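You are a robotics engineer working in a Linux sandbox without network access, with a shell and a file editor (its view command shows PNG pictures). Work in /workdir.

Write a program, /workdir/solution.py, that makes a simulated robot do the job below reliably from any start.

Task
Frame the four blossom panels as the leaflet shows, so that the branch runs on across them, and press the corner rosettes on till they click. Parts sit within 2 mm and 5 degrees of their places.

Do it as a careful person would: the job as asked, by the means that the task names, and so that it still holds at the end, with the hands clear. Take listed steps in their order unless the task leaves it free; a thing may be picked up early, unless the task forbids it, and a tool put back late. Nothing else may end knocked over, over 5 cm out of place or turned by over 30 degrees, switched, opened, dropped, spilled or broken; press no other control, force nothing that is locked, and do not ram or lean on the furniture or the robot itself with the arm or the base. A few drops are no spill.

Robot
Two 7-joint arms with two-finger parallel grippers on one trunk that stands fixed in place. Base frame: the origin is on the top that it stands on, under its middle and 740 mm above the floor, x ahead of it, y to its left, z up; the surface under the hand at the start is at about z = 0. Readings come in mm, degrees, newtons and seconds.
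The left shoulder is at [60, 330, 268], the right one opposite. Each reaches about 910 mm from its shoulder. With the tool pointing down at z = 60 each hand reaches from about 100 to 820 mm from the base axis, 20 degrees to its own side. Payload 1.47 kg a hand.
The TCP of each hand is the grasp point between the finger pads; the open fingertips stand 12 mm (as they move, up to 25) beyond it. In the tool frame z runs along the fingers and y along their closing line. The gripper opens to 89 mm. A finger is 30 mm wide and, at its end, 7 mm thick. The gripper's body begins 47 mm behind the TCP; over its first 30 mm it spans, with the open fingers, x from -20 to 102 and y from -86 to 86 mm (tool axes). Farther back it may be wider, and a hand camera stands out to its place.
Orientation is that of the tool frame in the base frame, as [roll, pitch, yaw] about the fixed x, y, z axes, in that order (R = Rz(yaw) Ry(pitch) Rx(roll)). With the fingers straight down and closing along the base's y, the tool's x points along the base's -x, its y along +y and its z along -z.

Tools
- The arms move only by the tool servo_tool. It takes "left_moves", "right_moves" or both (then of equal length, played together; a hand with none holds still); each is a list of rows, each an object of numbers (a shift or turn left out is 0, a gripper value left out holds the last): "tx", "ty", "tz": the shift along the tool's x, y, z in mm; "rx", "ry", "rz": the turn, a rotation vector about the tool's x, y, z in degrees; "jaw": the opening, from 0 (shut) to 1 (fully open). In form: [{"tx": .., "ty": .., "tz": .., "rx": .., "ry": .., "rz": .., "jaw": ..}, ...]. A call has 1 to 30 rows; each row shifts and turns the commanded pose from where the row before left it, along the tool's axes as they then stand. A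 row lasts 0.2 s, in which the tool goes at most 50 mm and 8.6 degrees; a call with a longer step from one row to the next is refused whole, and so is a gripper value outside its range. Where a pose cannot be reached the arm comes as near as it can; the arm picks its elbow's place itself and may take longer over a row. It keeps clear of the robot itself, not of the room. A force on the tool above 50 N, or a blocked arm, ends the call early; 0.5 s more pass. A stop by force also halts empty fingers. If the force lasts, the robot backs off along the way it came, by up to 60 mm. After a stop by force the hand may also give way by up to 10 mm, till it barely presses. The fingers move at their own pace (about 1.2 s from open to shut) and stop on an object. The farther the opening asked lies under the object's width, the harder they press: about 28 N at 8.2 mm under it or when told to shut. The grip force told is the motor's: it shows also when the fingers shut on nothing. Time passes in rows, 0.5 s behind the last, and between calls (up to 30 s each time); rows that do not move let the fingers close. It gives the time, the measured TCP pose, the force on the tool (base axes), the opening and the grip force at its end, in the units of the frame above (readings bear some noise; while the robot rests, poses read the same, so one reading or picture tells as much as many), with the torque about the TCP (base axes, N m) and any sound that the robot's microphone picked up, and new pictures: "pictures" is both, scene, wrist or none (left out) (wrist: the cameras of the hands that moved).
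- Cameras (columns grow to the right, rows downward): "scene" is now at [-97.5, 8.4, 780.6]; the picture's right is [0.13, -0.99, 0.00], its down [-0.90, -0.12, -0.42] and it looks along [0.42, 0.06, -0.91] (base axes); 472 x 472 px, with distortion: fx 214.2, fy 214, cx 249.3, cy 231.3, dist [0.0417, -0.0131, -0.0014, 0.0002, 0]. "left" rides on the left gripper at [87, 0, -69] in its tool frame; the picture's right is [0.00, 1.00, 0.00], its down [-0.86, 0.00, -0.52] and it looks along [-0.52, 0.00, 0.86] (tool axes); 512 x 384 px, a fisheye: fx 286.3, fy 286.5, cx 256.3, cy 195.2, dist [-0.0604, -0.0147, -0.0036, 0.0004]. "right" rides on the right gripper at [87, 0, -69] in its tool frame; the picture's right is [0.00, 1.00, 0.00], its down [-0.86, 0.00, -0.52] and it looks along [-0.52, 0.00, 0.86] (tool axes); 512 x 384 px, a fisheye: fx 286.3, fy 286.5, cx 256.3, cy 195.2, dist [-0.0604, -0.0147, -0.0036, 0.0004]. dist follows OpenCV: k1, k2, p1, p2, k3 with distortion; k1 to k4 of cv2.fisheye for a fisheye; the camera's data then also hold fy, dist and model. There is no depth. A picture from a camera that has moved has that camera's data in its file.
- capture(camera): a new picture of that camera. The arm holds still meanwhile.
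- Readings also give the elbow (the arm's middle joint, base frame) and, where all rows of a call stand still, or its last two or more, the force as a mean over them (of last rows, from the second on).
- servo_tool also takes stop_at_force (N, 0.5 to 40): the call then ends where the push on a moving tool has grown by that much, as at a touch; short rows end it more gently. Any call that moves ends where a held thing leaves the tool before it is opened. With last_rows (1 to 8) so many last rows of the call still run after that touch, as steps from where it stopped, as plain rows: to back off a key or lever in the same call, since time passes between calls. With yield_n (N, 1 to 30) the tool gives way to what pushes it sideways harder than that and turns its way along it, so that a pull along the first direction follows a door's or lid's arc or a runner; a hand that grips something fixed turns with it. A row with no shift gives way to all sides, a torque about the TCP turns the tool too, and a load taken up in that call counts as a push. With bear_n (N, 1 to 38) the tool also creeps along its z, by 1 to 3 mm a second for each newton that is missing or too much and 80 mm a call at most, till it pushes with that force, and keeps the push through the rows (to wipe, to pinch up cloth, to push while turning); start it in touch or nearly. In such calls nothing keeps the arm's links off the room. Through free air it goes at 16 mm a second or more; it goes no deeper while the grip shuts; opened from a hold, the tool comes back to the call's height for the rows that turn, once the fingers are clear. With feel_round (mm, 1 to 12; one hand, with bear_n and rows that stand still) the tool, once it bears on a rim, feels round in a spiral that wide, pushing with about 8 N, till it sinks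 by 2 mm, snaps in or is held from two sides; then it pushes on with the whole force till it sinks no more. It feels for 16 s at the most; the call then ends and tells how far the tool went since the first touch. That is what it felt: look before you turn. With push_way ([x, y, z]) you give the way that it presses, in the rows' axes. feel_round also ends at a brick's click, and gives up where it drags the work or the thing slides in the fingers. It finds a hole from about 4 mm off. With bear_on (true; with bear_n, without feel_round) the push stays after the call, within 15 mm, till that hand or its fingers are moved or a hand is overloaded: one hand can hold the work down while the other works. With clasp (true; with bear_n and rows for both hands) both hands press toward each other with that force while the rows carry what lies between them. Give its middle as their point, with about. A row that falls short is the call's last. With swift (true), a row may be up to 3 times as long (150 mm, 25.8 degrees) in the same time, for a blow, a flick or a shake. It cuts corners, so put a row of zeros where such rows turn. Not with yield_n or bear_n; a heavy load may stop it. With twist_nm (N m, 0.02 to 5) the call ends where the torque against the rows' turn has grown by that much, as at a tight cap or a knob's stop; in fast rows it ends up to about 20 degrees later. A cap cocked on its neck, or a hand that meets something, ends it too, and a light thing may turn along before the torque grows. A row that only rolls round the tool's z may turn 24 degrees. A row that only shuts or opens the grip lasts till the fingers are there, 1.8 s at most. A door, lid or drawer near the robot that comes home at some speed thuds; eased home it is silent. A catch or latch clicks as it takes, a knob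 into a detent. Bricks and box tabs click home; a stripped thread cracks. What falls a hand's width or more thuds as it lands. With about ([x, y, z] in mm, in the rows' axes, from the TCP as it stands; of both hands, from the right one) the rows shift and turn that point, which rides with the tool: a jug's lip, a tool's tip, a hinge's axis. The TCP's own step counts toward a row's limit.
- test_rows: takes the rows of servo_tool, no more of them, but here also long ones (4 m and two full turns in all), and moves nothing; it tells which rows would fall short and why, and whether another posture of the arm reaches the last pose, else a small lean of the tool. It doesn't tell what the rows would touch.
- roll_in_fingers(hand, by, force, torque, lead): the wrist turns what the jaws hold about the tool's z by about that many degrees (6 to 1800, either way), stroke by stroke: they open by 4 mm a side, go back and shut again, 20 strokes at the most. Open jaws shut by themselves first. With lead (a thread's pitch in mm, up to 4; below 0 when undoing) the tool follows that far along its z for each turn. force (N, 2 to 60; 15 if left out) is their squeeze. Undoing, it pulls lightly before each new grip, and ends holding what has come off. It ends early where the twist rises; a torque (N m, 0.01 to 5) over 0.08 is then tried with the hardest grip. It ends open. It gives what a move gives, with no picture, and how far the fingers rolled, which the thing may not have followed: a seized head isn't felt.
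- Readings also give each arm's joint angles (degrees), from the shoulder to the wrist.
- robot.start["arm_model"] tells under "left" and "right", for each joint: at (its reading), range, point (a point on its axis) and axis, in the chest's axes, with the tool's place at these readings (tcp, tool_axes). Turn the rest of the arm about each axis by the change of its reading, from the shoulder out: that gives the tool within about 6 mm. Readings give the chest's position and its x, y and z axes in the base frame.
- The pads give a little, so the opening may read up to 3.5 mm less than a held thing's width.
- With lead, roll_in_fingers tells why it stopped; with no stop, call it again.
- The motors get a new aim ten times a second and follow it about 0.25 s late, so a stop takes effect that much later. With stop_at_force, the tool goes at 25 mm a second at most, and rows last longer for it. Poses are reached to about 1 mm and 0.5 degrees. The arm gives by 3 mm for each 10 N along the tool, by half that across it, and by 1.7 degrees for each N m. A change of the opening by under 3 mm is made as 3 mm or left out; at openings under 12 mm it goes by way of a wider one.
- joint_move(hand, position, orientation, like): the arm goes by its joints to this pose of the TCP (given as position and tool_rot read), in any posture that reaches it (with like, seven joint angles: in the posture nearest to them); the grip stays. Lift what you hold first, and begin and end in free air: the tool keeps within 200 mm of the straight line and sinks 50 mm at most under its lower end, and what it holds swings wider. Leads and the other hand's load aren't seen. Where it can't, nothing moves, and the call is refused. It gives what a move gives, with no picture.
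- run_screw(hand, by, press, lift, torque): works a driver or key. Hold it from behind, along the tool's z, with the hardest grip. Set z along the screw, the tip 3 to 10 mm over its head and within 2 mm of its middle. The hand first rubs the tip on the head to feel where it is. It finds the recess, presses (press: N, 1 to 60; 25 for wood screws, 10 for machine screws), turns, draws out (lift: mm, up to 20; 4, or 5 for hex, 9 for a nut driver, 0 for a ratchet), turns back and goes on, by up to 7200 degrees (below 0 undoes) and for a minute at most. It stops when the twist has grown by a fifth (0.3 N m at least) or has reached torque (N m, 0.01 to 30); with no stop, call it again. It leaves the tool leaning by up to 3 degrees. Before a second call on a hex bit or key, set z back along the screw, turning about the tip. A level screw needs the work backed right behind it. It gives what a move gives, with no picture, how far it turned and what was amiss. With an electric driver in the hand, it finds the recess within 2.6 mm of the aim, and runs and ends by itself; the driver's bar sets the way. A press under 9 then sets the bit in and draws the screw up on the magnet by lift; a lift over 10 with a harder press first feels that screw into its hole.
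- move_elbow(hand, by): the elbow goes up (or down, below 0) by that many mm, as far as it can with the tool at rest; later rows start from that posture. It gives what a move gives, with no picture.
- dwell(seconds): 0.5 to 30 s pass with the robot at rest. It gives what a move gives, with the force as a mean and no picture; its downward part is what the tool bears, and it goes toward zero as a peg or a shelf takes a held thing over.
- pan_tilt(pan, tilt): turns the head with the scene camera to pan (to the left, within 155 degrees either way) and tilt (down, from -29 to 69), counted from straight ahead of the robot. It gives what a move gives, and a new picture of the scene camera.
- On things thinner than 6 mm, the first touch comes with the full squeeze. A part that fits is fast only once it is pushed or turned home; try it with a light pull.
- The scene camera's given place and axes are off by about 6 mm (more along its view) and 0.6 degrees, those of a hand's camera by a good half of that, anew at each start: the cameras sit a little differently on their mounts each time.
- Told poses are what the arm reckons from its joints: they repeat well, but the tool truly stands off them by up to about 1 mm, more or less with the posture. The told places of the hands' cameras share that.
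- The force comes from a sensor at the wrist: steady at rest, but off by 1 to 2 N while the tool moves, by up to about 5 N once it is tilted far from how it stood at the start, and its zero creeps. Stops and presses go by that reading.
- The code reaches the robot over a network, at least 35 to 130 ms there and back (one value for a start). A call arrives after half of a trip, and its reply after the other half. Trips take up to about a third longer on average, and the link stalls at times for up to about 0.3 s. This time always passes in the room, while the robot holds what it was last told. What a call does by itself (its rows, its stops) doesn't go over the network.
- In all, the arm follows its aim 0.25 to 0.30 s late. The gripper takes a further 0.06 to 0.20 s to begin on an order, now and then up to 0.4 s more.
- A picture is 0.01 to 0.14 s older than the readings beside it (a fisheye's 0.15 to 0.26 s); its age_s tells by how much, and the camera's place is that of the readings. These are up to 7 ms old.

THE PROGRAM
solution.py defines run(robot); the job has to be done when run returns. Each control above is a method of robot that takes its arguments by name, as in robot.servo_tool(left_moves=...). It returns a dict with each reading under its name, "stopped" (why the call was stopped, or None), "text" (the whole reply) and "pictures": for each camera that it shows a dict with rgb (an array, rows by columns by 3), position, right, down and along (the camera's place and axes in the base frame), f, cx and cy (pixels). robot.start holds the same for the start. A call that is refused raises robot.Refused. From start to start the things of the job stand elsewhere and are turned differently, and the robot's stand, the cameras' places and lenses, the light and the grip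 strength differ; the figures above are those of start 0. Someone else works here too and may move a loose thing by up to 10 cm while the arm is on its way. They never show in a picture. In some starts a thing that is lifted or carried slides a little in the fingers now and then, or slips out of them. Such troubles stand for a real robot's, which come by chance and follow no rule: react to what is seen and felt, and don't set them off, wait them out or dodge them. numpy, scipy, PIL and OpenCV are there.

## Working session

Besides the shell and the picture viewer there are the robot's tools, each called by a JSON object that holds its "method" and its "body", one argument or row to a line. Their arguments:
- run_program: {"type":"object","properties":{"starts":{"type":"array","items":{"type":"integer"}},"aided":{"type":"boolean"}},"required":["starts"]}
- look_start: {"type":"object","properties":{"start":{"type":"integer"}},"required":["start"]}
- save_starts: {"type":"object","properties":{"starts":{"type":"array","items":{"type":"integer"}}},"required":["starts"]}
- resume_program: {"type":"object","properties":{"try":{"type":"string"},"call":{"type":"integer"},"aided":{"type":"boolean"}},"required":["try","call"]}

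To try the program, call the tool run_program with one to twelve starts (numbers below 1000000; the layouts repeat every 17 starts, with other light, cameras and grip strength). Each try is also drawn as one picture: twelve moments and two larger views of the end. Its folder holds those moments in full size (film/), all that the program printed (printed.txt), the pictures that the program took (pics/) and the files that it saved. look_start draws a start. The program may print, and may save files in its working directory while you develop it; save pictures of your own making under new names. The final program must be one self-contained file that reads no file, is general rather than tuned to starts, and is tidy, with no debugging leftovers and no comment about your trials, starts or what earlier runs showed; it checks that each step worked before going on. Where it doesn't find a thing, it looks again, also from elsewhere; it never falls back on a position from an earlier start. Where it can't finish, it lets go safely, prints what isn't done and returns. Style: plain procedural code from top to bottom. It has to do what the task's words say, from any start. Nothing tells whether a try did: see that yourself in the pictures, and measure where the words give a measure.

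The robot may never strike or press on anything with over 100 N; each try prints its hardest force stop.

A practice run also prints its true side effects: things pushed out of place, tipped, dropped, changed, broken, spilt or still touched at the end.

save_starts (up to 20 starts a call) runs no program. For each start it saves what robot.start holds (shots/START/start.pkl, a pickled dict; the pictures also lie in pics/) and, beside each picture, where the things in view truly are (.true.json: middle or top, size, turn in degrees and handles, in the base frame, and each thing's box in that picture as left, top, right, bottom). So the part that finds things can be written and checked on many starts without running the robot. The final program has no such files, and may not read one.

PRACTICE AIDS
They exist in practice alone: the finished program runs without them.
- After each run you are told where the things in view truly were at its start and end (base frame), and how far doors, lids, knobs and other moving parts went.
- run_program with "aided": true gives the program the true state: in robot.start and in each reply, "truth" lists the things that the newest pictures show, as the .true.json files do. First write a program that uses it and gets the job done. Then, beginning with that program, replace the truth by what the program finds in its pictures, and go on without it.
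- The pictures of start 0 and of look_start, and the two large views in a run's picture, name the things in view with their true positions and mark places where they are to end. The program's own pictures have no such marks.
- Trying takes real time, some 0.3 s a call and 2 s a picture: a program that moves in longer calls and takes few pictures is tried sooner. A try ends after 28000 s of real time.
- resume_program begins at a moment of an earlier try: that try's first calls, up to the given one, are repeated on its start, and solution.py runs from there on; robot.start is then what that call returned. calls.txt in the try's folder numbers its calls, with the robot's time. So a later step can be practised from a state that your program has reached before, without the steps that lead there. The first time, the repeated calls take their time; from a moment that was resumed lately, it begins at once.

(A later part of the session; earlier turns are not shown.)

```bash
cd /workdir && cat src/b_cam.py src/c_fit.py
```

```text
# ---------------------------------------------------------------- cameras

CAMERA_MOUNT = pose(87, 0, -69, yaw=90, roll=-31.17)
# From this much green on, a pixel is too bright to show its colour.
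GLARE = 240


def project(lens, camera, points):
    """The pixels at which a camera sees these points, and whether they are well inside its picture."""
    local = (points - camera[:3, 3]) @ camera[:3, :3]
    sideways = norm(local[..., :2], axis=-1) + 1e-9
    angle = np.arctan2(sideways, local[..., 2])
    if lens["model"] == "fisheye":
        radius = angle * np.polyval([*lens["dist"][3::-1], 1], angle ** 2)
    else:
        slope = np.tan(np.minimum(angle, 1.0))
        radius = slope * np.polyval([lens["dist"][4], lens["dist"][1], lens["dist"][0], 1], slope ** 2)
    pixels = local[..., :2] * (radius / sideways)[..., None] * [lens["f"], lens["fy"]] + [lens["cx"], lens["cy"]]
    size = np.array(lens["rgb"].shape[1::-1])
    return pixels, (angle < 0.98) & (pixels > 4).all(-1) & (pixels < size - 5).all(-1)


def sample(image, pixels):
    """An image's channels at these pixels."""
    at = [pixels[..., 1], pixels[..., 0]]
    return np.stack([map_coordinates(channel, at, float, order=1, mode="nearest") for channel in np.moveaxis(image, 2, 0)], -1)


def tint_of(rgb):
    """Red and blue against green, as logarithms: a shadow leaves them much as they are."""
    logs = np.log(rgb + 6)
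    return logs[..., [0, 2]] - logs[..., [1]]


def smoothed(lens):
    return cv2.GaussianBlur(lens["rgb"].astype(np.float32), (0, 0), 0.7)


def table_tint(tint):
    greenish = (tint < -0.04).all(-1)
    return np.median(tint[greenish], axis=0)


def colours(tint, table):
    """Which pixels are gold and which are the table's green."""
    red, blue = np.moveaxis(tint - table, -1, 0)
    return (red > 0.2) & (blue < -0.22), (abs(red) < 0.14) & (abs(blue) < 0.2)


def look(hand):
    """A picture from a hand's camera, taken at rest, with the pose of the tool."""
    servo(hand, [{}], pictures="wrist")
    lens = now.read["pictures"][hand]
    tint = tint_of(smoothed(lens))
    if now.arms[hand].table_tint is None:
        now.arms[hand].table_tint = table_tint(tint)
    return SimpleNamespace(hand=hand, lens=lens, tool=tool_pose(hand), gap=finger_gap(hand), tint=tint)


def camera_of(view):
    return view.tool @ now.arms[view.hand].mount


def find_table(lens):
    """The table's top in a picture of the scene camera: its pose (y toward the wall) and size."""
    camera = np.eye(4)
    camera[:3] = np.transpose([lens[key] for key in ("right", "down", "along", "position")])
    x, y = np.meshgrid(np.arange(-700, 1300, 5.0), np.arange(-1300, 1300, 5.0))
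    pixels, seen = project(lens, camera, np.dstack([x, y, 0 * x]))
    tint = tint_of(smoothed(lens))
    green = colours(tint, table_tint(tint))[1] & (tint[..., 0] < -0.02)
    top = cv2.remap(green.astype(np.uint8), pixels.astype(np.float32), None, cv2.INTER_NEAREST) & seen
    count, labels, stats, _ = cv2.connectedComponentsWithStats(cv2.morphologyEx(top, cv2.MORPH_OPEN, np.ones((5, 5))))
    top = np.isin(labels, [i for i in range(1, count) if stats[i, cv2.CC_STAT_AREA] > 400])
    centre, size, yaw = cv2.minAreaRect(np.c_[x[top], y[top]].astype(np.float32))
    yaw = (yaw + 90 * (size[0] < size[1])) % 180 - 180
    return pose(*centre, yaw=yaw), (max(size), min(size))


# ---------------------------------------------------------------- fitting outlines to pictures

# How far a pose may be from the guess: along x, y, z (mm) and about them (degrees).
ON_TABLE = np.array([10, 10, 0.7, 0.3, 0.2, 5])
GROUND = [(oblong(-3000, 3000, -3000, 3000), -100, -8)]
BOARD_NEARBY = np.array([4, 4, 0.3, 0.1, 0.1, 1.5])
# The tint of the board's dark grey against that of the table's green.
BOARD_TINT = (0.29, 0.16)


def edges_of(outline, low, high, upright=True):
    """Points on a prism's edges, each with the edge's direction and the normals of its two faces."""
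    corners = np.c_[outline, np.zeros(len(outline))]
    sides = np.roll(corners, -1, 0) - corners
    up = np.array([0, 0, 1.0])
    normals = unit(np.cross(sides, up))
    edges = []
    for corner, side, normal, before in zip(corners, sides, normals, np.roll(normals, 1, 0)):
        count = int(np.clip(np.sqrt(norm(side)) * 2, 3, 28))
        for share in np.linspace(0, 1, count + 2)[1:-1]:
            edges += [(corner + share * side + z * up, unit(side), normal, face)
                      for z, face in ((low, -up), (high, up))]
        if upright:
            edges += [(corner + z * up, up, normal, before) for z in np.linspace(low, high, 5)[1:-1]]
    return edges


EDGES = {kind: np.array([edge for shape in shapes for edge in edges_of(*shape)])
         for kind, shapes in PRISMS.items()}
EDGES["board"] = np.array(edges_of(oblong(-146, 146, -100, 100), 0, BOARD_TOP) + [
    edge for x in POCKET_X for edge in edges_of(
        oblong(x - POCKET[0] / 2, x + POCKET[0] / 2, -POCKET[1] / 2, POCKET[1] / 2)[::-1],
        POCKET_FLOOR, BOARD_TOP, upright=False)])


def thing(kind, frame, name=None):
    return SimpleNamespace(kind=kind, name=name or kind, pose=frame, seat=None)


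def put_board(frame):
    """Notes where the board is, and with it what is seated on it."""
    now.board.pose = frame
    for part in now.parts:
        if part.seat is not None:
            part.pose = frame @ part.seat


def finger_solids(view):
    """The fingers and their linkage, as they stand in a picture."""
    inner, shapes = view.gap / 2 - 0.5, []
    for side in (-1, 1):
        shapes += [(oblong(-16, 16, side * inner, side * (inner + 9.5)), 0, finger_length(view.gap) + 1),
                   (oblong(-17, 17, side * inner, side * (inner + 18)), -38, 8),
                   (oblong(-24, 24, side * inner, side * 95), -90, -22)]
    return solids_at(view.tool, shapes + [(oblong(-60, 38, -55, 55), -130, -48)])


def is_sunk(item):
    """A panel in its pocket shows by its bright top face alone; all else by its colour's outline."""
    return item.kind == "panel" and item.seat is not None


def visible_edges(view, item):
    """Which edge points of a thing lie on its outline in this view, with the table or board behind.

    Also gives these points, the edge's direction, the way outward and whether the table is behind."""
    eye = camera_of(view)[:3, 3]
    points = carried(item.pose, EDGES[item.kind][:, 0])
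    along, one_face, other_face = np.moveaxis(EDGES[item.kind][:, 1:] @ item.pose[:3, :3].T, 1, 0)
    rays = points - eye
    chosen = other_face[:, 2] > 0.9 if is_sunk(item) else (rays * one_face).sum(1) * (rays * other_face).sum(1) < 0
    chosen &= project(view.lens, camera_of(view), points)[1]
    outward = unit(np.cross(along, rays))
    outward *= np.sign((outward * (one_face + other_face * (not is_sunk(item)))).sum(1))[:, None]
    groups = [solids_at(item.pose, PRISMS[item.kind]), solids_at(np.eye(4), GROUND),
              solids_at(now.board.pose, PRISMS["board"]), solids_at(now.board.pose, PEGS), finger_solids(view), now.tall]
    groups += [solids_at(part.pose, PRISMS[part.kind]) for part in now.parts if part is not item]
    groups += [solids_at(part.pose, TRIM.get(part.name, [])) for part in now.parts]
    owner = np.repeat(np.arange(len(groups)), [len(group) for group in groups])
    inside, *outside = (owner[ray_lengths(np.vstack(groups), eye, unit(rays[chosen]) + aside * outward[chosen]).argmin(1)]
                        for aside in (-0.008, 0.002, 0.012))
    backdrop = (0, 1) if item.kind == "board" else (0, 2) if is_sunk(item) else (1, 2)
    clear = (inside == 0) & np.isin(outside, backdrop).all(0)
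    chosen[chosen] = clear
    return chosen, points[chosen], along[chosen], outward[chosen], outside[1][clear] == 1


def edge_marks(view, item, reach):
    """Looks across a thing's outline, `reach` pixels either way, for where its colour ends."""
    chosen, points, along, outward, on_green = visible_edges(view, item)
    pixels, ahead, beside = (project(view.lens, camera_of(view), points + d)[0] for d in (0, along, outward))
    tangent = unit(ahead - pixels)
    normal = tangent[:, ::-1] * [1, -1]
    normal *= np.sign((normal * (beside - pixels)).sum(1))[:, None]
    steps = np.arange(-reach - 3.5, reach + 3.6, 0.25)
    at = pixels[:, None] + steps[:, None] * normal[:, None]
    profile = np.mean([sample(view.lens["rgb"], at + aside * tangent[:, None]) for aside in (-2, -1, 0, 1, 2)], axis=0)
    backdrop = now.arms[view.hand].table_tint + np.outer(~on_green, BOARD_TINT)
    shade = np.tanh(norm(tint_of(profile) - backdrop[:, None], axis=2) / 0.35)
    if is_sunk(item):
        shade = np.sqrt(profile) @ (0.1, 0.1, 0)
    elif item.kind in ("panel", "board"):
        shade[~on_green] = np.log(profile[~on_green] + 12) @ ((1, 0, -1) if item.kind == "panel" else (0, -1, 0))
    fall = -4 * gaussian_filter1d(shade, 3, axis=1, order=1, mode="nearest")
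    peak = (fall * (1 - 0.4 * (steps / steps[-1]) ** 2))[:, 12:-12].argmax(1) + 12
    rows = np.arange(len(peak))
    found, middle = fall[rows, peak] > 0.05, peak

    # The edge lies where the colour is half way from that inside to that outside.
    for _ in range(2):
        centre = np.clip(np.round(middle).astype(int), 12, len(steps) - 13)
        window = profile[rows[:, None], centre[:, None] + np.arange(-12, 13)]
        window -= window[:, -4:].mean(1, keepdims=True)
        contrast = window[:, :4].mean(1, keepdims=True)
        inside = np.clip((window * contrast).sum(2) / ((contrast ** 2).sum(2) + 1e-6), 0, 1)
        middle = np.clip(centre + 17 * (inside[:, 4:-4].mean(1) - 0.5), peak - 7, peak + 7)
    shift = steps[0] + middle / 4
    return SimpleNamespace(
        view=view, points=points, pixels=pixels + shift[:, None] * normal, normal=normal, shift=shift,
        found=found & (abs(shift) < reach), lengthwise=abs(EDGES[item.kind][chosen, 1, 0]) > 0.7)


def misfit(marks, camera, motion):
    """How many pixels the outline, moved by `motion`, is off the marks."""
    pixels = project(marks.view.lens, camera, carried(motion, marks.points))[0]
    return ((pixels - marks.pixels) * marks.normal).sum(1)[marks.found]


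def best_step(residuals, guess, spread, scale):
    """The step with the least residuals, outliers aside, that stays near the guess."""
    step = np.zeros(len(spread))
    errors = residuals(step)
    slopes = np.transpose([(residuals(d) - errors) / 0.01 for d in 0.01 * np.eye(len(spread))])
    for factor in (4, 3, 2, 1.5, 1, 1, 1):
        weights = 1 / (1 + ((errors + slopes @ step) / (factor * scale)) ** 2)
        normal = slopes.T * weights @ slopes + np.diag(spread ** -2.0)
        step = np.linalg.solve(normal, guess * spread ** -2.0 - slopes.T * weights @ errors)
    return step


def fit(item, views, spread, reach=8, axes=None):
    """Moves a thing, and what is seated on it, till its outline lies on the pictures' edges.

    The spread holds in the thing's own frame, or in `axes` if that is given. Returns the share of
    the outline that then lies on an edge, along the thing or across it, whichever is less."""
    members = [item] + [part for part in now.parts if item is now.board and part.seat is not None]
    guess = item.pose if axes is None else axes
    pivot = inv(item.pose) @ guess
    for search in [reach] * 2 + [r for r in (8, 4) if r < reach] + [3, 2]:
        marks = [edge_marks(view, member, search) for view in views for member in members]
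        frame = item.pose @ pivot

        def residuals(step):
            motion = frame @ from_step(step) @ inv(frame)
            return np.concatenate([misfit(m, camera_of(m.view), motion) for m in marks])

        step = best_step(residuals, step_between(frame, guess), spread, 0.2 + search / 8)
        item.pose = frame @ from_step(step) @ inv(pivot)
        if item is now.board:
            put_board(item.pose)
    marks = [edge_marks(view, member, 3) for view in views for member in members]
    good = np.concatenate([m.found & (abs(m.shift) < 2) for m in marks])
    lengthwise = np.concatenate([m.lengthwise for m in marks])
    groups = [] if item.kind in ("rosette", "board") else [good[lengthwise], good[~lengthwise]]
    return min([good.sum() / max(len(good), 8)] + [group.mean() for group in groups if len(group) > 3])


def calibrate(views):
    """Finds how the cameras truly sit on the hands, from views of the board as it lies still."""
    spread = np.r_[ON_TABLE * [1, 1, 0.3, 0.1, 0.1, 1], np.tile([1.5, 1.5, 1.5, 0.3, 0.3, 0.3], 2)]
    level = pose(*now.board.pose[:2, 3], yaw=yaw_of(now.board.pose))
    for search in (8, 8, 4, 2, 2):
        marks = [edge_marks(view, now.board, search) for view in views]
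        frames = [now.board.pose] + [now.arms[hand].mount for hand in HANDS]

        def stepped(step):
            return [frame @ from_step(part) for frame, part in zip(frames, step.reshape(3, 6))]

        def residuals(step):
            board, *mounts = stepped(step)
            return np.concatenate([misfit(m, m.view.tool @ mounts[HANDS.index(m.view.hand)], board @ inv(frames[0]))
                                   for m in marks])

        guess = np.concatenate([step_between(*pair) for pair in zip(frames, (level, CAMERA_MOUNT, CAMERA_MOUNT))])
        now.board.pose, now.arms["left"].mount, now.arms["right"].mount = stepped(
            best_step(residuals, guess, spread, 0.4 + search / 8))


# ---------------------------------------------------------------- finding things on the table

CELL = 2.5


def table_maps(views):
    """The table from straight above: the cells' places and how gold and how green each one is."""
    x, y = np.meshgrid(*(np.arange(-size / 2 - 20, size / 2 + 20, CELL) for size in now.table_size))
    cells = carried(now.table, np.dstack([x, y, 0 * x + 10]))
    gold_sum, green_sum, total = 0, 0, 1e-6
    for view in views:
        eye = camera_of(view)[:3, 3]
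        pixels, seen = project(view.lens, camera_of(view), cells)
        if now.leaflet is not None:
            seen[seen] = ray_lengths(now.leaflet, eye, cells[seen] - eye)[:, 0] > 1
        tint = cv2.remap(view.tint, pixels.astype(np.float32), None, cv2.INTER_LINEAR)
        gold, green = colours(tint, now.arms[view.hand].table_tint)
        weight = seen * unit(eye - cells)[..., 2] ** 6
        gold_sum, green_sum = gold_sum + weight * gold, green_sum + weight * green
        total = total + weight * np.where(gold | green, 1, 0.1)
    on_top = (abs(x) < now.table_size[0] / 2) & (abs(y) < now.table_size[1] / 2)
    return cells, np.float32(on_top * gold_sum / total), np.float32(green_sum / total)


def oblong_scores(image, kind, angles):
    """For each cell, how well a lone oblong of this kind matches the map there, and at which angle."""
    length, width = SIZE[kind]
    span = np.arange(-np.ceil((np.hypot(length, width) / 2 + 20) / CELL), 0)
    span = np.r_[span, 0, -span[::-1]] * CELL
    x, y = np.meshgrid(span, span)
    best, best_angle = np.full(image.shape, -9.0), np.zeros(image.shape)
    for angle in angles:
        cos, sin = np.cos(np.radians(angle)), np.sin(np.radians(angle))
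        past_end, past_side = abs(x * cos + y * sin) - length / 2, abs(y * cos - x * sin) - width / 2
        inside = (past_end < 0) & (past_side < 0)
        rim = inside & (np.maximum(past_end, past_side) > -12)
        ends = (past_side < 0) & (abs(past_end - 7) < 5)
        sides = (past_end < 0) & (abs(past_side - 7) < 5)
        kernel = sum(weight * zone / zone.sum() for weight, zone in zip((0.5, 0.5, -0.5, -0.5), (inside, rim, ends, sides)))
        score = cv2.filter2D(image, -1, np.float32(kernel), borderType=cv2.BORDER_REPLICATE)
        best_angle[score > best] = angle
        best = np.maximum(best, score)
    return best, best_angle


def covered(cells, item, margin):
    """Which cells lie under a thing or within a margin of it."""
    local = carried(inv(item.pose), cells)[..., :2]
    return (abs(local) < np.array(SIZE[item.kind]) / 2 + margin).all(-1)


def find_oblongs(cells, image, kind, angles, count, least):
    """The best matches for a kind of thing in a map, best first."""
    score, angle = oblong_scores(image, kind, angles)
    found = []
    while len(found) < count and score.max() > least:
        at = np.unravel_index(score.argmax(), score.shape)
        found.append(thing(kind, pose(*cells[at][:2], yaw=yaw_of(now.table) + angle[at])))
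        score[covered(cells, found[-1], SIZE[kind][1] / 2 - 2)] = -9
    return found


def blossom_matches(panel, views):
    """How like each of the leaflet's panels this one looks: {(name, turn): correlation}."""
    spots = np.array([(x, y, 17) for x in range(-68, 69, 2) for y in range(-20, 21, 2)], float)
    points, matches = carried(panel.pose, spots), dict.fromkeys(product(BLOSSOMS, (0, 180)), 0.0)
    for view in views:
        eye = camera_of(view)[:3, 3]
        pixels, seen = project(view.lens, camera_of(view), points)
        seen &= ray_lengths(np.vstack([finger_solids(view), now.tall]), eye, points - eye).min(1) > 1
        seen &= sample(view.lens["rgb"], pixels)[:, 1] < GLARE
        if seen.mean() < 0.3:
            continue
        blueness = sample(view.tint, pixels[seen])[:, 1]
        for name, turn in matches:
            middles = np.cos(np.radians(turn)) * np.array(BLOSSOMS[name])
            petals = norm(spots[seen, None, :2] - middles, axis=2).min(1) < 10
            matches[name, turn] += unit(petals - petals.mean()) @ unit(blueness - blueness.mean()) / len(views)
    return matches


def name_panel(panel, views):
    """Names a panel by its blossoms and turns its frame the way the leaflet has it."""
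    matches = blossom_matches(panel, views)
    done = [other.name for other in seated("panel")]
    name, turn = max((match for match in matches if match[0] not in done), key=matches.get)
    if panel.name not in BLOSSOMS or matches[name, turn] > 0.35:
        panel.name, panel.pose = name, panel.pose @ pose(yaw=turn)


def views_of(item, views, count):
    """The views that show a thing best."""
    middle = item.pose[:3, 3]

    def merit(view):
        return visible_edges(view, item)[0].sum() / norm(camera_of(view)[:3, 3] - middle) ** 2

    near = [view for view in views if project(view.lens, camera_of(view), middle)[1]]
    return sorted(near, key=merit, reverse=True)[:count]


def fit_loose(part, views, reach):
    """Fits a part that lies on the table; for a rosette it tries several turns of its corners."""
    if part.kind != "rosette":
        return fit(part, views, ON_TABLE, reach)
    results, guess = [], part.pose
    for turn in (0, 15, -15):
        part.pose = guess @ pose(yaw=turn)
        quality = fit(part, views, ON_TABLE * [1, 1, 1, 1, 1, 10], reach)
        shifts = np.concatenate([edge_marks(view, part, 2).shift for view in views])
        results.append((np.sum(np.exp(-(shifts / 0.7) ** 2)) / max(len(shifts), 8), quality, part.pose))
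    _, quality, found = max(results, key=lambda result: result[0])
    part.pose = found @ pose(yaw=45 * round(wrapped(yaw_of(guess) - yaw_of(found)) / 45))
    return quality


def find_board(views):
    """Finds the board and the leaflet."""
    cells, _, green = table_maps(views)
    boards = find_oblongs(cells, 1 - green, "board", range(0, 180, 2), 1, 0.4)
    if not boards:
        raise Trouble("the board is not to be seen")
    if now.leaflet is None:
        green[covered(cells, boards[0], 8)] = 1
        leaflets = find_oblongs(cells, 1 - green, "leaflet", range(-30, 31), 1, 0.35)
        if not leaflets:
            raise Trouble("the leaflet is not to be seen")
        now.leaflet = leaflet_solid(leaflets[0].pose)
        now.tall = np.vstack([now.tall, now.leaflet])
    upward = now.table[:3, 1] if now.board is None else now.board.pose[:3, 1]
    now.board = boards[0]
    now.parts = [part for part in now.parts if part.seat is not None]
    put_board(now.board.pose @ pose(yaw=180 * (now.board.pose[:3, 1] @ upward < 0)))
    fit(now.board, views_of(now.board, views, 3), ON_TABLE)


def find_parts(views):
    """Lists the parts that lie flat on the table."""
    cells, gold, _ = table_maps(views)
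    gold[covered(cells, now.board, 4)] = 0
    for kind in ("long", "panel", "short", "rosette"):
        for part in now.parts:
            gold[covered(cells, part, 4)] = 0
        missing = COUNT[kind] - len(seated(kind))
        if missing:
            now.parts += find_oblongs(cells, gold, kind, [0] if kind == "rosette" else range(0, 180, 2), missing, 0.45)
    for part in loose_parts():
        best = views_of(part, views, 3)
        if not best or fit_loose(part, best[:2], 6) < 0.4:
            now.parts = [other for other in now.parts if other is not part]
        elif part.kind == "panel":
            name_panel(part, best)


def loose_parts():
    return [part for part in now.parts if part.seat is None]


def seated(kind):
    return [part for part in now.parts if part.kind == kind and part.seat is not None]
```

```bash
cd /workdir && cat src/c_stray.py src/d_arm.py
```

```text
# ---------------------------------------------------------------- finding a part that has fallen on something

# Pictures are laid out on a level sheet of cells round the place, at this height.
SHEET_HEIGHT, SHEET_CELL, SHEET_CELLS = 25, 2, 260


def first_met(part, eye, cells, hiding):
    """Along the rays through these cells: the height of the first thing other than the part, and if it is gold."""
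    others = [other for other in now.parts if other is not part]
    gold = [solids_at(other.pose, PRISMS[other.kind]) for other in others]
    plain = [solids_at(other.pose, TRIM[other.name]) for other in others if other.name in TRIM]
    plain += [solids_at(now.board.pose, PRISMS["board"]), solids_at(pose(z=8), GROUND), *hiding]
    lengths = np.array([ray_lengths(solids, eye, cells - eye).min(-1) for solids in gold + plain])
    return eye[2] + lengths.min(0) * (SHEET_HEIGHT - eye[2]), lengths.argmin(0) < len(gold)


def sheet_of(view, part, cells):
    """What a view shows on the sheet (1 gold, -1 not gold, 0 unclear) and what it would show without the part."""
    eye = camera_of(view)[:3, 3]
    pixels, seen = project(view.lens, camera_of(view), cells)
    rgb = sample(smoothed(view.lens), pixels)
    red, blue = np.moveaxis(tint_of(rgb) - now.arms[view.hand].table_tint, -1, 0)
    shown = np.clip(np.minimum(red - 0.2, -0.22 - blue) / 0.15, -1, 1) * (rgb[..., 1] < GLARE)
    shown[(shown > 0) & (rgb[..., 0] < 40)] = 0
    shown[red > 1.1] = -1
    heights, gold = first_met(part, eye, cells, [solids_at(now.board.pose, PEGS), finger_solids(view), now.tall])
    return SimpleNamespace(eye=eye, shown=shown, gold=gold, heights=np.where(seen, heights, np.inf))


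def body_points(part):
    """Points just inside a part's upper and lower faces, and which of them are gold."""
    length, width = SIZE[part.kind]
    step = np.sqrt(length * width / 110)
    x, y = (np.linspace(1.5 - size / 2, size / 2 - 1.5, round(size / step) + 1) for size in (length, width))
    points, trim = np.array(list(product(x, y, np.arange(0.5, 21)))), TRIM.get(part.name, [])
    inside = distance_to(solids_at(np.eye(4), PRISMS[part.kind] + trim), points) < 0
    points = points[inside & ~(np.roll(inside, 1) & np.roll(inside, -1))]
    return points, distance_to(solids_at(np.eye(4), trim), points) > 0


def locate(part, views, spread):
    """Finds how a part lies, on whatever it has come down on, by trying many poses about its last one.

    The best pose is the lowest that accounts for where the pictures show gold and where they do not.
    Tells whether it does so well enough."""
    span = (np.arange(SHEET_CELLS) - SHEET_CELLS / 2) * SHEET_CELL
    cells = np.array(list(product(part.pose[0, 3] + span, part.pose[1, 3] + span, [SHEET_HEIGHT])))
    ground = first_met(part, np.r_[part.pose[:2, 3], 1e5], cells, [])[0]
    sheets = [sheet_of(view, part, cells) for view in views]
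    body, gold = body_points(part)

    def cell_at(xy):
        return np.clip(np.rint((xy - cells[0, :2]) / SHEET_CELL), 0, SHEET_CELLS - 1).astype(int) @ (SHEET_CELLS, 1)

    def judge(poses):
        """Lifts the poses onto what lies under them; gives what each explains and what share of it fits."""
        points = Rotation.from_euler("xyz", poses[:, :2:-1], degrees=True).as_matrix() @ body.T
        points = points.transpose(0, 2, 1) + poses[:, None, :3]
        lift = np.maximum((ground[cell_at(points[..., :2])] + 0.5 - points[..., 2]).max(1), 0)
        poses[:, 2] += lift
        points[..., 2] += lift[:, None]
        gain, fitting, clear = 0, 0, 1
        for sheet in sheets:
            rays = points - sheet.eye
            at = cell_at(sheet.eye[:2] + rays[..., :2] * (SHEET_HEIGHT - sheet.eye[2]) / rays[..., 2:])
            shown = sheet.shown[at] * (points[..., 2] > sheet.heights[at] - 1)
            gain += (shown * (1.0 * gold - sheet.gold[at])).mean(1) / len(sheets)
            fitting, clear = fitting + np.maximum(shown * (2 * gold - 1), 0).sum(1), clear + abs(shown).sum(1)
        return gain, fitting / clear

    dice = np.random.default_rng(0)
    poses = np.r_[part.pose[:2, 3], 0, yaw_of(part.pose), 0, 0] + dice.normal(size=(12000, 6)) * [1, 1, 0, 1, 0, 0] * spread
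    for scale in np.geomspace(1.5, 0.08, 16):
        gain, share = np.hstack([judge(some) for some in np.array_split(poses, 12)])
        order = np.argsort(0.0005 * poses[:, 2] - gain)
        x, y, z, yaw, pitch, roll = best = poses[order[0]]
        poses = poses[order[:150]].repeat(16, 0) + scale * dice.normal((0, 0, -0.5, 0, 0, 0), 1, (2400, 6)) * [5, 5, 6, 4, 4, 6]
        poses[0] = best
        poses[:, 4:] = np.clip(poses[:, 4:], -40, 40)
    part.pose = pose(x, y, z, yaw, pitch, roll)
    now.debug = gain[order[0]], share[order[0]]
    return gain[order[0]] > 0.015 and share[order[0]] > 0.75


# ---------------------------------------------------------------- the arms and the room round them

FINGERS_DOWN = pose(roll=180)
SURVEY_HEIGHT = 330
POST = [(octagon(46), 0, 55), (oblong(-30, 70, -29, 29), 55, 108)]


def finger_length(gap):
    """How far the fingertips stand beyond the TCP at this opening."""
    return np.interp(gap, [0, 24, 36, 46.5, 67, 89], [24.4, 25.2, 24.6, 23.3, 19.5, 12.3])


def hand_balls(gap):
    """Balls (x, y, z, radius) in the tool frame that fill out the hand."""
    balls = [(0, 0, -132, 54), (0, 0, -180, 48), (0, 0, -235, 50), (90, 0, -72, 27), (58, 0, -98, 28)]
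    for side in (-1, 1):
        balls += [(x, side * (gap / 2 + 4), finger_length(gap) - 7, 7) for x in (-9, 9)]
        balls += [(0, side * (gap / 2 + 6), -15, 17), (0, side * (35 + 0.35 * gap), -60, 20), (0, side * 18, -64, 22)]
        balls += [(x, side * 26, -94, 26) for x in (-15, 15)]
    return np.array(balls, float)


def load_balls(kind, grip):
    """Balls in the tool frame that fill out a part held with this grip."""
    length, width = SIZE[kind]
    along = np.linspace(10 - length / 2, length / 2 - 10, length // 20 + 1)
    centres = carried(grip, [(x, y, 10) for x in along for y in {12 - width / 2, width / 2 - 12}])
    return np.c_[centres, np.full(len(centres), 15)]


def set_up_arm(hand):
    model = now.robot.start["arm_model"][hand]
    chest = np.array(now.read["chest position"], float)
    points, axes = np.array(model["point"]) + chest, unit(np.array(model["axis"], float))
    twists = np.zeros((7, 4, 4))
    twists[:, :3, :3] = np.cross(np.eye(3), axes[:, None])
    twists[:, :3, 3] = np.cross(points, axes)
    home = np.eye(4)
    home[:3, :3] = Rotation.from_matrix(np.array(model["tool_axes"]).T).as_matrix()
    home[:3, 3] = model["tcp"] + chest
    return SimpleNamespace(
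        points=points, axes=axes, twists=twists, home=home, zero=np.array(model["at"]),
        limits=np.array(model["range"]), foot=points[0, :2], aim=tool_pose(hand),
        mount=CAMERA_MOUNT, table_tint=None, parked=False, load=None, grip=None, tried=[])


def arm_at(hand, joints):
    """The tool's pose and the joints' points and axes at these joint angles."""
    arm = now.arms[hand]
    turn = np.radians(joints - arm.zero)[:, None, None]
    frames = np.eye(4) + np.sin(turn) * arm.twists + (1 - np.cos(turn)) * (arm.twists @ arm.twists)
    for i in range(1, 7):
        frames[i] = frames[i - 1] @ frames[i]
    points = np.einsum("nij,nj->ni", frames[:, :3, :3], arm.points) + frames[:, :3, 3]
    return frames[6] @ arm.home, points, np.einsum("nij,nj->ni", frames[:, :3, :3], arm.axes)


def joints_along(hand, joints, path, spare=0, free=np.ones(7)):
    """The angles with which the free joints would follow a path, or None where they could not."""
    limits, track = now.arms[hand].limits, []
    for goal in path:
        for _ in range(8):
            tool, points, axes = arm_at(hand, joints)
            turn = cv2.Rodrigues(goal[:3, :3] @ tool[:3, :3].T)[0].ravel()
            error = np.r_[(goal[:3, 3] - tool[:3, 3]) / 300, turn]
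            if norm(error) < 0.004:
                break
            rates = np.c_[np.cross(axes, tool[:3, 3] - points) / 300, axes] * free[:, None]
            joints = joints + np.degrees(rates @ np.linalg.solve(rates.T @ rates + 1e-3 * np.eye(6), error))
        else:
            return None
        stretched = joints[3] < 25 + spare
        if stretched or min((joints - limits[:, 0]).min(), (limits[:, 1] - joints).min()) < 3 + spare:
            return None
        track.append(joints)
    return track


def link_balls(hand, joints):
    """Balls in the base frame that fill out the arm from above the shoulder to the wrist."""
    shoulder, elbow, wrist, flange = arm_at(hand, joints)[1][[1, 3, 5, 6]]
    centres = [shoulder + (elbow - shoulder) * s for s in (0.7, 1)]
    centres += [elbow + (wrist - elbow) * s for s in (0.2, 0.4, 0.6, 0.8, 1)] + [flange]
    return np.c_[centres, [60, 80, 80, 70, 60, 60, 60, 50]]


def balls_at(frame, balls):
    return np.c_[carried(frame, balls[:, :3]), balls[:, 3]]


def room_solids():
    """The walls round the table and the robot's own stand."""
    x, y = np.array(now.table_size) / 2
    walls = [oblong(-3000, 3000, y, 3000)] + [oblong(s * (x + 250), s * 3000, -3000, 3000) for s in (-1, 1)]
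    solids = [solids_at(now.table, [(wall, -1000, 2000) for wall in walls]), solids_at(np.eye(4), POST),
              solids_at(pose(4, pitch=-7.5), [(octagon(28), 100, 900)])]
    solids += [solids_at(pose(*arm.foot), [(octagon(68), 0, 13), (octagon(51), 0, 320)]) for arm in now.arms.values()]
    return np.vstack(solids)


def leaflet_solid(frame):
    length, depth = SIZE["leaflet"]
    gable = [(-depth / 2, 0), (depth / 2, 0), (4, LEAFLET_HEIGHT), (-4, LEAFLET_HEIGHT)]
    return solids_at(frame @ pose(yaw=90, roll=90), [(gable, -length / 2, length / 2)])


def clearance(hand, path, balls, track=None, other_arm=True):
    """The least gap on a path to the tall things; given the joints' track, also to the other arm."""
    own = np.vstack([balls_at(tool, balls) for tool in path] + [link_balls(hand, joints) for joints in track or []])
    gaps = distance_to(now.tall, own[:, :3])
    if track and other_arm:
        other = OTHER[hand]
        theirs = np.vstack([link_balls(other, joint_angles(other)), balls_at(tool_pose(other), hand_balls(89)),
                            [*now.arms[other].foot, 268, 100]])
        gaps = np.minimum(gaps, (norm(own[:, None, :3] - theirs[:, :3], axis=2) - theirs[:, 3]).min(1))
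    return (gaps - own[:, 3]).min()


def to_polar(hand, tool):
    """A tool pose as seen from the arm's foot: radius, bearing, height, wrist turn, pitch, roll."""
    x, y = tool[:2, 3] - now.arms[hand].foot
    bearing = np.degrees(np.arctan2(y, x))
    roll, pitch, yaw = Rotation.from_matrix((tool @ FINGERS_DOWN)[:3, :3]).as_euler("xyz", degrees=True)
    return np.array([np.hypot(x, y), bearing, tool[2, 3], wrapped(yaw - bearing), pitch, roll])


def from_polar(hand, polar):
    radius, bearing, height, turn, pitch, roll = polar
    x, y = now.arms[hand].foot + radius * np.array([np.cos(np.radians(bearing)), np.sin(np.radians(bearing))])
    return pose(x, y, height, bearing + turn, pitch, roll) @ FINGERS_DOWN


def line(start, end, stride=35):
    """The poses on the straight way to `end`, one for each row."""
    step = step_between(start, end)
    count = int(max(norm(step[:3]) / stride, norm(step[3:]) / 7)) + 1
    return [start @ from_step(step * i / count) for i in range(1, count + 1)]


def arc(hand, start, end):
    """The poses on the way round the arm's foot between two polar poses, one for each row."""
    radius, bearing, height, turn, pitch, roll = end - start
    length = norm([radius, np.radians(bearing) * max(start[0], end[0]), height])
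    count = int(max(length / 40, (np.hypot(bearing + turn, pitch) + abs(roll)) / 8)) + 1
    return [from_polar(hand, start + (end - start) * i / count) for i in range(1, count + 1)]


def upright(hand, tool):
    """The joint angles for a tool pose with the elbow straight up; None where there are none."""
    _, bearing, _, turn, _, _ = to_polar(hand, tool)
    joints = np.array([-OUTWARD[hand] * bearing, 0, 0, 130, 0, 50, OUTWARD[hand] * np.clip(turn, -160, 160)])
    track = joints_along(hand, joints, line(arm_at(hand, joints)[0], tool, 60), free=np.arange(7) != 2)
    return track and track[-1]


def lifted(polar, height):
    """A polar pose raised toward this height, as far as the arm's length allows."""
    ceiling = np.sqrt(max(675 ** 2 - polar[0] ** 2, 0))
    return np.r_[polar[:2], max(polar[2], min(height, ceiling)), polar[3:]]


def ways(hand, joints, start, end):
    """Ways from one pose to another, the plainest first. Each is a list of legs: up, across, down."""
    first, last = to_polar(hand, start), to_polar(hand, end)
    wrist = OUTWARD[hand] * joints[6]
    first[3] = wrist + wrapped(first[3] - wrist)
    middle = (first[1] + last[1]) / 2
    turning_places = [None] + [(radius, bearing) for radius in (420, 320, 510, 245)
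                               for bearing in (middle, first[1], last[1])]
    top = max(first[2], last[2])
    for place, height in product(turning_places, dict.fromkeys((top, 0, max(top, 200), max(top, 380)))):
        up, down = lifted(first, height), lifted(last, height)
        stops = [up, down]
        if place is not None:
            stops[1:1] = [np.r_[place, max(height, stop[2]), stop[3:]] for stop in (up, down)]
        across = [tool for a, b in zip(stops, stops[1:]) for tool in arc(hand, a, b)]
        rise = [arc(hand, first, up)] if up[2] > first[2] + 1 else []
        fall = [arc(hand, down, last)] if down[2] > last[2] + 1 else []
        yield rise + [across] + fall


def free_ways(hand, joints, start, end, balls, spare=0):
    """The ways that are free and in reach by the model, each with the joint angles at its end.

    With `spare`, they keep that many more mm from obstacles and degrees from the joints' limits."""
    if clearance(hand, [end], balls) < 1 + spare:
        return
    margin = min(16, clearance(hand, [start, end], balls) - 6) + spare
    link_margin = min(margin, min(2, clearance(hand, [start], balls, [joints]) - 6) + spare)
    tries = 0
    for legs in ways(hand, joints, start, end):
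        path = sum(legs, [])
        if clearance(hand, path, balls) < margin:
            continue
        track = joints_along(hand, joints, path, spare)
        if track is not None and clearance(hand, path, balls, track) >= link_margin:
            yield legs, track[-1]
        tries += 1
        if tries == (10 if spare else 30):
            return


# ---------------------------------------------------------------- moving

def tool_pose(hand):
    roll, pitch, yaw = now.read[hand + "_tool_rot"]
    return pose(*now.read[hand + "_position"], yaw, pitch, roll)


def joint_angles(hand):
    return np.array(now.read[hand + "_joint angles"], float)


def finger_gap(hand):
    return now.read[hand + "_finger_gap"]


def rows_for(start, path):
    names = ("tx", "ty", "tz", "rx", "ry", "rz")
    return [dict(zip(names, step_between(a, b).tolist())) for a, b in zip([start] + path, path)]


def servo(hand, rows, **options):
    now.read = now.robot.servo_tool(**{hand + "_moves": rows}, **options)


def in_reach(hand, legs):
    """Asks the robot whether it could follow these legs."""
    stride = -(-sum(map(len, legs)) // (30 - len(legs)))
    path = [tool for leg in legs for tool in leg[::-stride][::-1]]
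    rows = rows_for(now.arms[hand].aim, path)
    return "fall short" not in now.robot.test_rows(**{hand + "_moves": rows})["text"]


def follow(hand, path):
    """Moves the tool through free air along these poses."""
    arm = now.arms[hand]
    arm.parked = False
    for i in range(0, len(path), 30):
        piece = path[i:i + 30]
        servo(hand, rows_for(arm.aim, piece))
        arm.aim = tool_pose(hand) if now.read["stopped"] else piece[-1]
        if now.read["stopped"]:
            raise Trouble(now.read["stopped"])


def move(hand, goal, stride=35):
    follow(hand, line(now.arms[hand].aim, goal, stride))


def lower(hand, by, force):
    """Lowers the tool gently till it has gone this far or meets this force. Tells which it was."""
    arm = now.arms[hand]
    start = arm.aim
    servo(hand, rows_for(start, line(start, raised(start, -by), max(1.5, by / 29))), stop_at_force=force)
    stopped = now.read["stopped"]
    arm.aim = raised(start, tool_pose(hand)[2, 3] - start[2, 3] if stopped else -by)
    if stopped and "as was asked" not in stopped:
        raise Trouble(stopped)
    return bool(stopped)


def rise_to(hand, height):
    arm = now.arms[hand]
    if height > arm.aim[2, 3]:
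        move(hand, raised(arm.aim, height - arm.aim[2, 3]), 15 if arm.load else 35)


def own_balls(hand):
    arm = now.arms[hand]
    balls = hand_balls(finger_gap(hand))
    return balls if arm.load is None else np.vstack([balls, load_balls(arm.load.kind, arm.grip)])


def travel(hand, goal):
    """Takes the tool to a pose round whatever is in the way. Tells whether it got there."""
    arm = now.arms[hand]
    for legs, _ in islice(free_ways(hand, joint_angles(hand), arm.aim, goal, own_balls(hand)), 8):
        if in_reach(hand, legs):
            for leg in legs:
                follow(hand, leg)
            miss = step_between(arm.aim, tool_pose(hand))
            arm.aim = arm.aim @ from_step(0.3 * miss)
            return norm(miss[:3]) < 10
    return False


def set_gap(hand, gap):
    servo(hand, [{"jaw": float(np.clip(gap / 89, 0, 1))}])


def straighten(hand):
    """Undoes the twist that builds up in the upper arm, so that the elbow is up and no joint runs out."""
    if abs(joint_angles(hand)[2]) < 20:
        return
    for lift in (0, 40, 90):
        aim = raised(now.arms[hand].aim, lift)
        rise, goal = joints_along(hand, joint_angles(hand), line(now.arms[hand].aim, aim)), upright(hand, aim)
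        if rise is None or goal is None or abs(goal[6] - rise[-1][6]) > 120 or max(goal[3], abs(goal[6])) > 162:
            return
        track = list(np.linspace(rise[-1], goal, 12))
        path = [arm_at(hand, between)[0] for between in track]
        if clearance(hand, path, own_balls(hand), track) > 8 and min(tool[2, 3] for tool in path) > 95:
            rise_to(hand, aim[2, 3])
            turn = Rotation.from_matrix(aim[:3, :3]).as_euler("xyz", degrees=True)
            with suppress(now.robot.Refused):
                now.read = now.robot.joint_move(
                    hand=hand, position=aim[:3, 3].tolist(), orientation=turn.tolist(), like=goal.tolist())
            return


def roam(hand, goal):
    """Travels with an empty hand, and untwists the arm at both ends of the way."""
    straighten(hand)
    arrived = travel(hand, goal)
    straighten(hand)
    return arrived


def park(hand):
    """Folds an arm up on its own side, out of the other's way."""
    if now.arms[hand].parked:
        return
    for bearing, radius in ((70, 270), (40, 260), (15, 260), (0, 260), (-20, 260)):
        if roam(hand, from_polar(hand, [radius, OUTWARD[hand] * bearing, SURVEY_HEIGHT, 0, 0, 0])):
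            break
    now.arms[hand].parked = True
```

```bash
cd /workdir && cat src/e_plan.py src/z_dev.py
```

```text
# ---------------------------------------------------------------- planning a transfer

HOVER = 55
GRIP_HEIGHT = {"panel": 6.5, "long": 11, "short": 11, "rosette": 2}
# Where along a part to grip it so that the camera sees its near end; the best place first.
SIGHTED_SHIFTS = {"panel": (-18, -4, 14, 32), "long": (50, 64, 80), "short": (8, 24, 42, 60), "rosette": (0,)}
BLIND_SHIFTS = {"panel": (50, -34, -50), "long": (20, -20, -60, 100), "short": (-25, -55), "rosette": ()}
PEG_PLAY = 0.6


def free_seats(part):
    """The poses on the board in which this part may still go."""
    if part.kind == "panel":
        seats = [pose(POCKET_X[list(BLOSSOMS).index(part.name)], 0, POCKET_FLOOR, 90)]
    elif part.kind == "long":
        seats = [pose(0, s * (PEG_Y + PEG_PLAY), BOARD_TOP, yaw) for s in (-1, 1) for yaw in (0, 180)]
    elif part.kind == "short":
        seats = [pose(s * (PEG_X + PEG_PLAY), 0, BOARD_TOP, yaw) for s in (-1, 1) for yaw in (90, 270)]
    else:
        seats = [pose(x, y, FRAME_TOP, yaw) for x, y in CORNERS for yaw in np.arange(22.5, 360, 45)]
    return [seat for seat in seats if all(norm(seat[:2, 3] - done.seat[:2, 3]) > 5 for done in seated(part.kind))]


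def grasps(kind, awkward):
    """Tool poses in a part's frame, each with a cost. Awkward ones will do only to move it aside."""
    shifts = SIGHTED_SHIFTS[kind] + (BLIND_SHIFTS[kind] if awkward else ())
    leans = (0, 15, -12, 30) + ((-24, 42, 52) if awkward else ())
    for turn, shift, lean in product(range(0, 360, 45 if kind == "rosette" else 180), shifts, leans):
        low_corner = 15 * abs(np.sin(np.radians(lean)))
        ahead = shift + (np.clip(lean / 2.5, -11, 11) if kind == "rosette" else 0)
        tips = pose(yaw=turn) @ pose(ahead, 0, GRIP_HEIGHT[kind] + low_corner, pitch=-lean) @ FINGERS_DOWN
        cost = abs(lean) / (10 if awkward else 4) + abs(shift - shifts[0]) / 30
        yield tips @ pose(z=-finger_length(SIZE[kind][1])), cost


def strain(hand, tools):
    """How hard these tool poses are for an arm; infinite where they are plainly out of its reach."""
    wrist = tools[..., :3, 3] - 247 * tools[..., :3, 2] - [*now.arms[hand].foot, 268]
    radius = norm(wrist[..., :2], axis=-1)
    turn = wrapped(np.degrees(np.arctan2(tools[..., 1, 0], tools[..., 0, 0]) - np.arctan2(wrist[..., 1], wrist[..., 0])))
    possible = (radius > 190) & (abs(norm(wrist, axis=-1) - 488) < 252) & (abs(turn) < 165)
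    return np.where(possible, ((radius - 450) / 230) ** 4 + (turn / 150) ** 4, np.inf)


def low_things(but):
    """The board and the parts, with room for flutes and blossoms."""
    solids = [solids_at(now.board.pose, PRISMS["board"] + PEGS)]
    solids += [solids_at(part.pose, [(outline, low, high + 2.5) for outline, low, high in PRISMS[part.kind]])
               for part in now.parts if part is not but]
    return np.vstack(solids)


def opening_for(part, tool):
    """How far to open to take a part with the tool at this pose; None where there is no room."""
    things = low_things(part)
    for gap, margin in ((SIZE[part.kind][1] + 15, 3), (SIZE[part.kind][1] + 8, 1)):
        tip = finger_length(gap)
        fingers = [(x, side * (gap / 2 + radius), tip - back, radius) for x in (-11.5, -4, 4, 11.5)
                   for side in (-1, 1) for back, radius in ((3, 3.5), (11, 3.5), (25, 7))]
        body = balls_at(tool, hand_balls(gap)[hand_balls(gap)[:, 2] < -40])
        balls = np.vstack([balls_at(tool, np.array(fingers)), body])
        if (distance_to(things, balls[:, :3]) - balls[:, 3]).min() > margin and (body[:, 2] - body[:, 3]).min() > 15:
            return gap
    return None


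def hover_over(target):
    return pose(z=HOVER + 3 - target[2, 3]) @ target


def rehearse(hand, part, grasp, gap, target):
    """Goes through a transfer in the model and asks the robot. Returns the stage that fails, if any."""
    empty = hand_balls(gap)
    loaded = np.vstack([empty, load_balls(part.kind, inv(grasp))])
    over_part, at_part = raised(part.pose, HOVER) @ grasp, part.pose @ grasp
    over_target, at_target = hover_over(target) @ grasp, target @ grasp
    if clearance(hand, [over_part, at_part], empty) < 4:
        return "take"
    if clearance(hand, [over_target, at_target], loaded) < 4:
        return "put"
    park(OTHER[hand])
    legs, joints, start = [], joint_angles(hand), now.arms[hand].aim
    for stage, over, at, balls in (("take", over_part, at_part, empty), ("put", over_target, at_target, loaded)):
        way = next(free_ways(hand, joints, start, over, balls, spare=3), None)
        dip = line(over, at) + line(at, over)
        track = way and joints_along(hand, way[1], dip)
        if not track or clearance(hand, dip, empty, track) < 0:
            return stage
        legs, joints, start = legs + way[0] + [line(over, at), line(at, over)], track[-1], over
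        if not in_reach(hand, legs):
            return stage
    return None


def alike(tools, others):
    """For each pose, how many of the others are much the same."""
    apart = (tools[..., None, :3, :] - np.reshape(others, (-1, 4, 4))[:, :3]) * [60, 60, 60, 1]
    return (norm(apart, axis=(-2, -1)) < 22).sum(-1)


def plan_transfer(part, targets, costs, awkward):
    """The easiest way that works to bring a part to one of these poses; None if there is none.

    What has been tried before, and is needed again because it failed, counts as less easy."""
    takes, table = [], []
    for (grasp, cost), hand in product(list(grasps(part.kind, awkward)), HANDS):
        tried = now.arms[hand].tried
        cost += strain(hand, part.pose @ grasp) + 0.5 * now.arms[hand].parked + alike(part.pose @ grasp, tried)
        gap = opening_for(part, part.pose @ grasp) if np.isfinite(cost) else None
        if gap:
            takes.append((hand, grasp, gap))
            cost += gap < SIZE[part.kind][1] + 10
            table.append(cost + costs + strain(hand, targets @ grasp) + alike(targets @ grasp, tried))
    table = np.array(table)
    for _ in range(150):
        if not np.isfinite(table).any():
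            break
        take, index = np.unravel_index(table.argmin(), table.shape)
        hand, grasp, gap = takes[take]
        failed = rehearse(hand, part, grasp, gap, targets[index])
        if failed is None:
            return SimpleNamespace(hand=hand, grasp=grasp, gap=gap, target=targets[index], seat=None,
                                   cost=table[take, index])
        table[take, index if failed == "put" else slice(None)] = np.inf
        table[take] += 0.1
    return None


def free_spots(part):
    """Level poses on the table at which a part would lie well clear of everything else."""
    length, width = SIZE[part.kind]
    x, y = np.array(now.table_size) / 2 - 60
    places = np.array([now.table @ pose(*at) for at in product(np.arange(-x, x, 35), np.arange(-y, y, 35))])
    spots = (places[:, None] @ [pose(yaw=yaw) for yaw in range(0, 45 if part.kind == "rosette" else 360, 30)]).reshape(-1, 4, 4)
    things = low_things(part)
    for along in np.linspace(-1, 1, length // 30 + 1) * (length - width) / 2:
        points = (spots @ [along, 0, 8, 1])[:, :3]
        on_top = (abs(carried(inv(now.table), points)[:, :2]) < (x, y)).all(1)
        spots = spots[on_top & (distance_to(things, points * [1, 1, 0] + [0, 0, 11]) > width / 2 + 28)
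                      & (distance_to(now.tall, points) > width / 2 + 75)]
    return spots


def can_seat(hand, kind, grasp, seat):
    """Whether a hand could hold a part at its seat with this grasp."""
    target = now.board.pose @ seat
    loaded = np.vstack([hand_balls(SIZE[kind][1] + 8), load_balls(kind, inv(grasp))])
    tools = [hover_over(target) @ grasp, target @ grasp]
    if not np.isfinite(strain(hand, tools[1])) or clearance(hand, tools, loaded) < 4:
        return False
    track = [upright(hand, tool) for tool in tools]
    return all(joints is not None for joints in track) and clearance(hand, tools, loaded, track, other_arm=False) >= 5


def plan_relay(part):
    """A transfer to a free spot from which the part is easy to bring to its seat."""
    spots = free_spots(part)
    onward = np.full(len(spots), np.inf)
    for (grasp, cost), hand in product(list(grasps(part.kind, False)), HANDS):
        seats = [seat for seat in free_seats(part) if can_seat(hand, part.kind, grasp, seat)]
        if seats:
            cost += strain(hand, now.board.pose @ np.array(seats) @ grasp).min()
            onward = np.minimum(onward, cost + 2 * strain(hand, spots @ grasp))
    onward += norm(spots[:, :2, 3] - part.pose[:2, 3], axis=1) / 400 + 5 * alike(spots, part.pose)
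    return plan_transfer(part, spots, onward, True)


def plan_for(part):
    """Straight to the seat, unless it is much easier, or only possible, by way of a spot on the table."""
    plan = plan_transfer(part, now.board.pose @ np.array(free_seats(part)), 0, False)
    if plan:
        plan.seat = inv(now.board.pose) @ plan.target
    if plan is None or plan.cost > 5:
        relay = plan_relay(part)
        if relay and (plan is None or relay.cost + 2 < plan.cost):
            return relay
    return plan


# ======================= development logging (not part of the final program)
import pickle, time, traceback, copy
_V, _LOG = [], []
def _say(*a):
    _LOG.append('%5.0f v%d ' % (now.read['clock'], len(_V) - 1) + ' '.join(str(x) for x in a))
def _r(x, n=1): return np.round(np.asarray(x, float), n).tolist()
def _wrap(name, after):
    f = globals()[name]
    def g(*a, **k):
        out = f(*a, **k); after(out, *a, **k); return out
    globals()[name] = g
def _state():
    return dict(board=now.board and now.board.pose.copy(), parts=[copy.copy(p) for p in now.parts], tall=now.tall, mounts={h: a.mount for h, a in now.arms.items()},
                grips={h: (a.grip, a.load and [p is a.load for p in now.parts].index(True)) for h, a in now.arms.items()})
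_wrap('look', lambda v, h: _V.append(dict(hand=h, lens=v.lens, tool=v.tool, gap=v.gap, state=_state(), clock=now.read['clock'], read={k: x for k, x in now.read.items() if k != 'pictures'})))
_fit = fit
def fit(item, views, spread, reach=8, axes=None):
    p = item.pose; q = _fit(item, views, spread, reach, axes)
    if len(views) == 1: _say('   fit', item.name, 'q%.2f' % q, _r(step_between(p, item.pose)))
    return q
_wrap('calibrate', lambda o, v: _say('mounts', len(v), [_r(step_between(CAMERA_MOUNT, now.arms[h].mount), 2) for h in HANDS]))
_wrap('find_parts', lambda o, v: _say('parts', [(p.name, *_r(p.pose[:3, 3], 0), round(yaw_of(p.pose))) for p in now.parts if p.seat is None]))
_wrap('plan_for', lambda p, part: _say('PLAN', part.name, _r(part.pose[:2, 3], 0), p and ('relay' if p.seat is None else 'direct', _r(p.cost), p.hand, 'gap', p.gap, 'shift', _r(norm(p.grasp[:2, 3]), 0), 'pick', _r(to_polar(p.hand, part.pose @ p.grasp)[:5], 0), 'put', _r(to_polar(p.hand, p.target @ p.grasp)[:5], 0))))
_wrap('off_seat', lambda o, part, seat: _say('  off_seat', part.name, _r(o), _r(step_between(now.board.pose @ seat, part.pose))))
_wrap('line_up', lambda o, h, goal: _say('  line_up', _r(step_between(goal, tool_pose(h) @ now.arms[h].grip), 2)))
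_wrap('lower', lambda o, h, by, force: _say('  lower', _r(by), o, now.read[h + '_position'], 'F', now.read[h + '_ft_force'], now.read.get('heard', '')))
_wrap('press', lambda o, *a: _say('  press', o))
_wrap('fit_part', lambda o, part, *a: _say('DONE', part.name))
_wrap('name_panel', lambda o, p, v: len(v) == 1 and _say('   name', p.name, _r(o, 2)))
_wrap('servo', lambda o, h, rows, **k: (now.read['stopped'] and 'as was asked' not in now.read['stopped'] or now.read.get('heard')) and _say('  !!', h, now.read['stopped'], now.read.get('heard'), now.read[h + '_position'], len(rows)))
_wrap('set_gap', lambda o, h, g: g == 0 and now.read[h + '_finger_gap'] > 5 and _say('  grip', h))
_wrap('travel', lambda o, h, g: o or _say('  no travel', h, _r(to_polar(h, g), 0)))
_re = straighten
def straighten(h):
    q = joint_angles(h); _re(h)
    if abs(q[2]) > 20: _say('  elbow', h, *q.round().astype(int), '->', *joint_angles(h).round().astype(int), _r(step_between(now.arms[h].aim, tool_pose(h))), now.read['stopped'] or '')
_T = Trouble.__init__
def _ti(self, *a): _T(self, *a); _say('TROUBLE', *a)
Trouble.__init__ = _ti
_run = run
class _Spy:
    def __init__(s, r): s._r = r
    def __getattr__(s, n): return getattr(s._r, n)
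    def test_rows(s, **k):
        o = s._r.test_rows(**k)
        if 'fall short' in o['text']: _say('  TEST', list(k), len(list(k.values())[0]), o['text'][:420].replace('\n', ' '))
        return o
def run(robot):
    robot = _Spy(robot)
    t = time.process_time()
    try: _run(robot)
    except Exception: _say(traceback.format_exc()); print(traceback.format_exc()[-700:])
    _say('END cpu %.0f' % (time.process_time() - t), {k: len(seated(k)) for k in COUNT}); print(_LOG[-1])
    open('log.txt', 'w').write('\n'.join(_LOG) + '\n')
    pickle.dump(dict(start=robot.start, views=_V), open('views.pkl', 'wb'))
```

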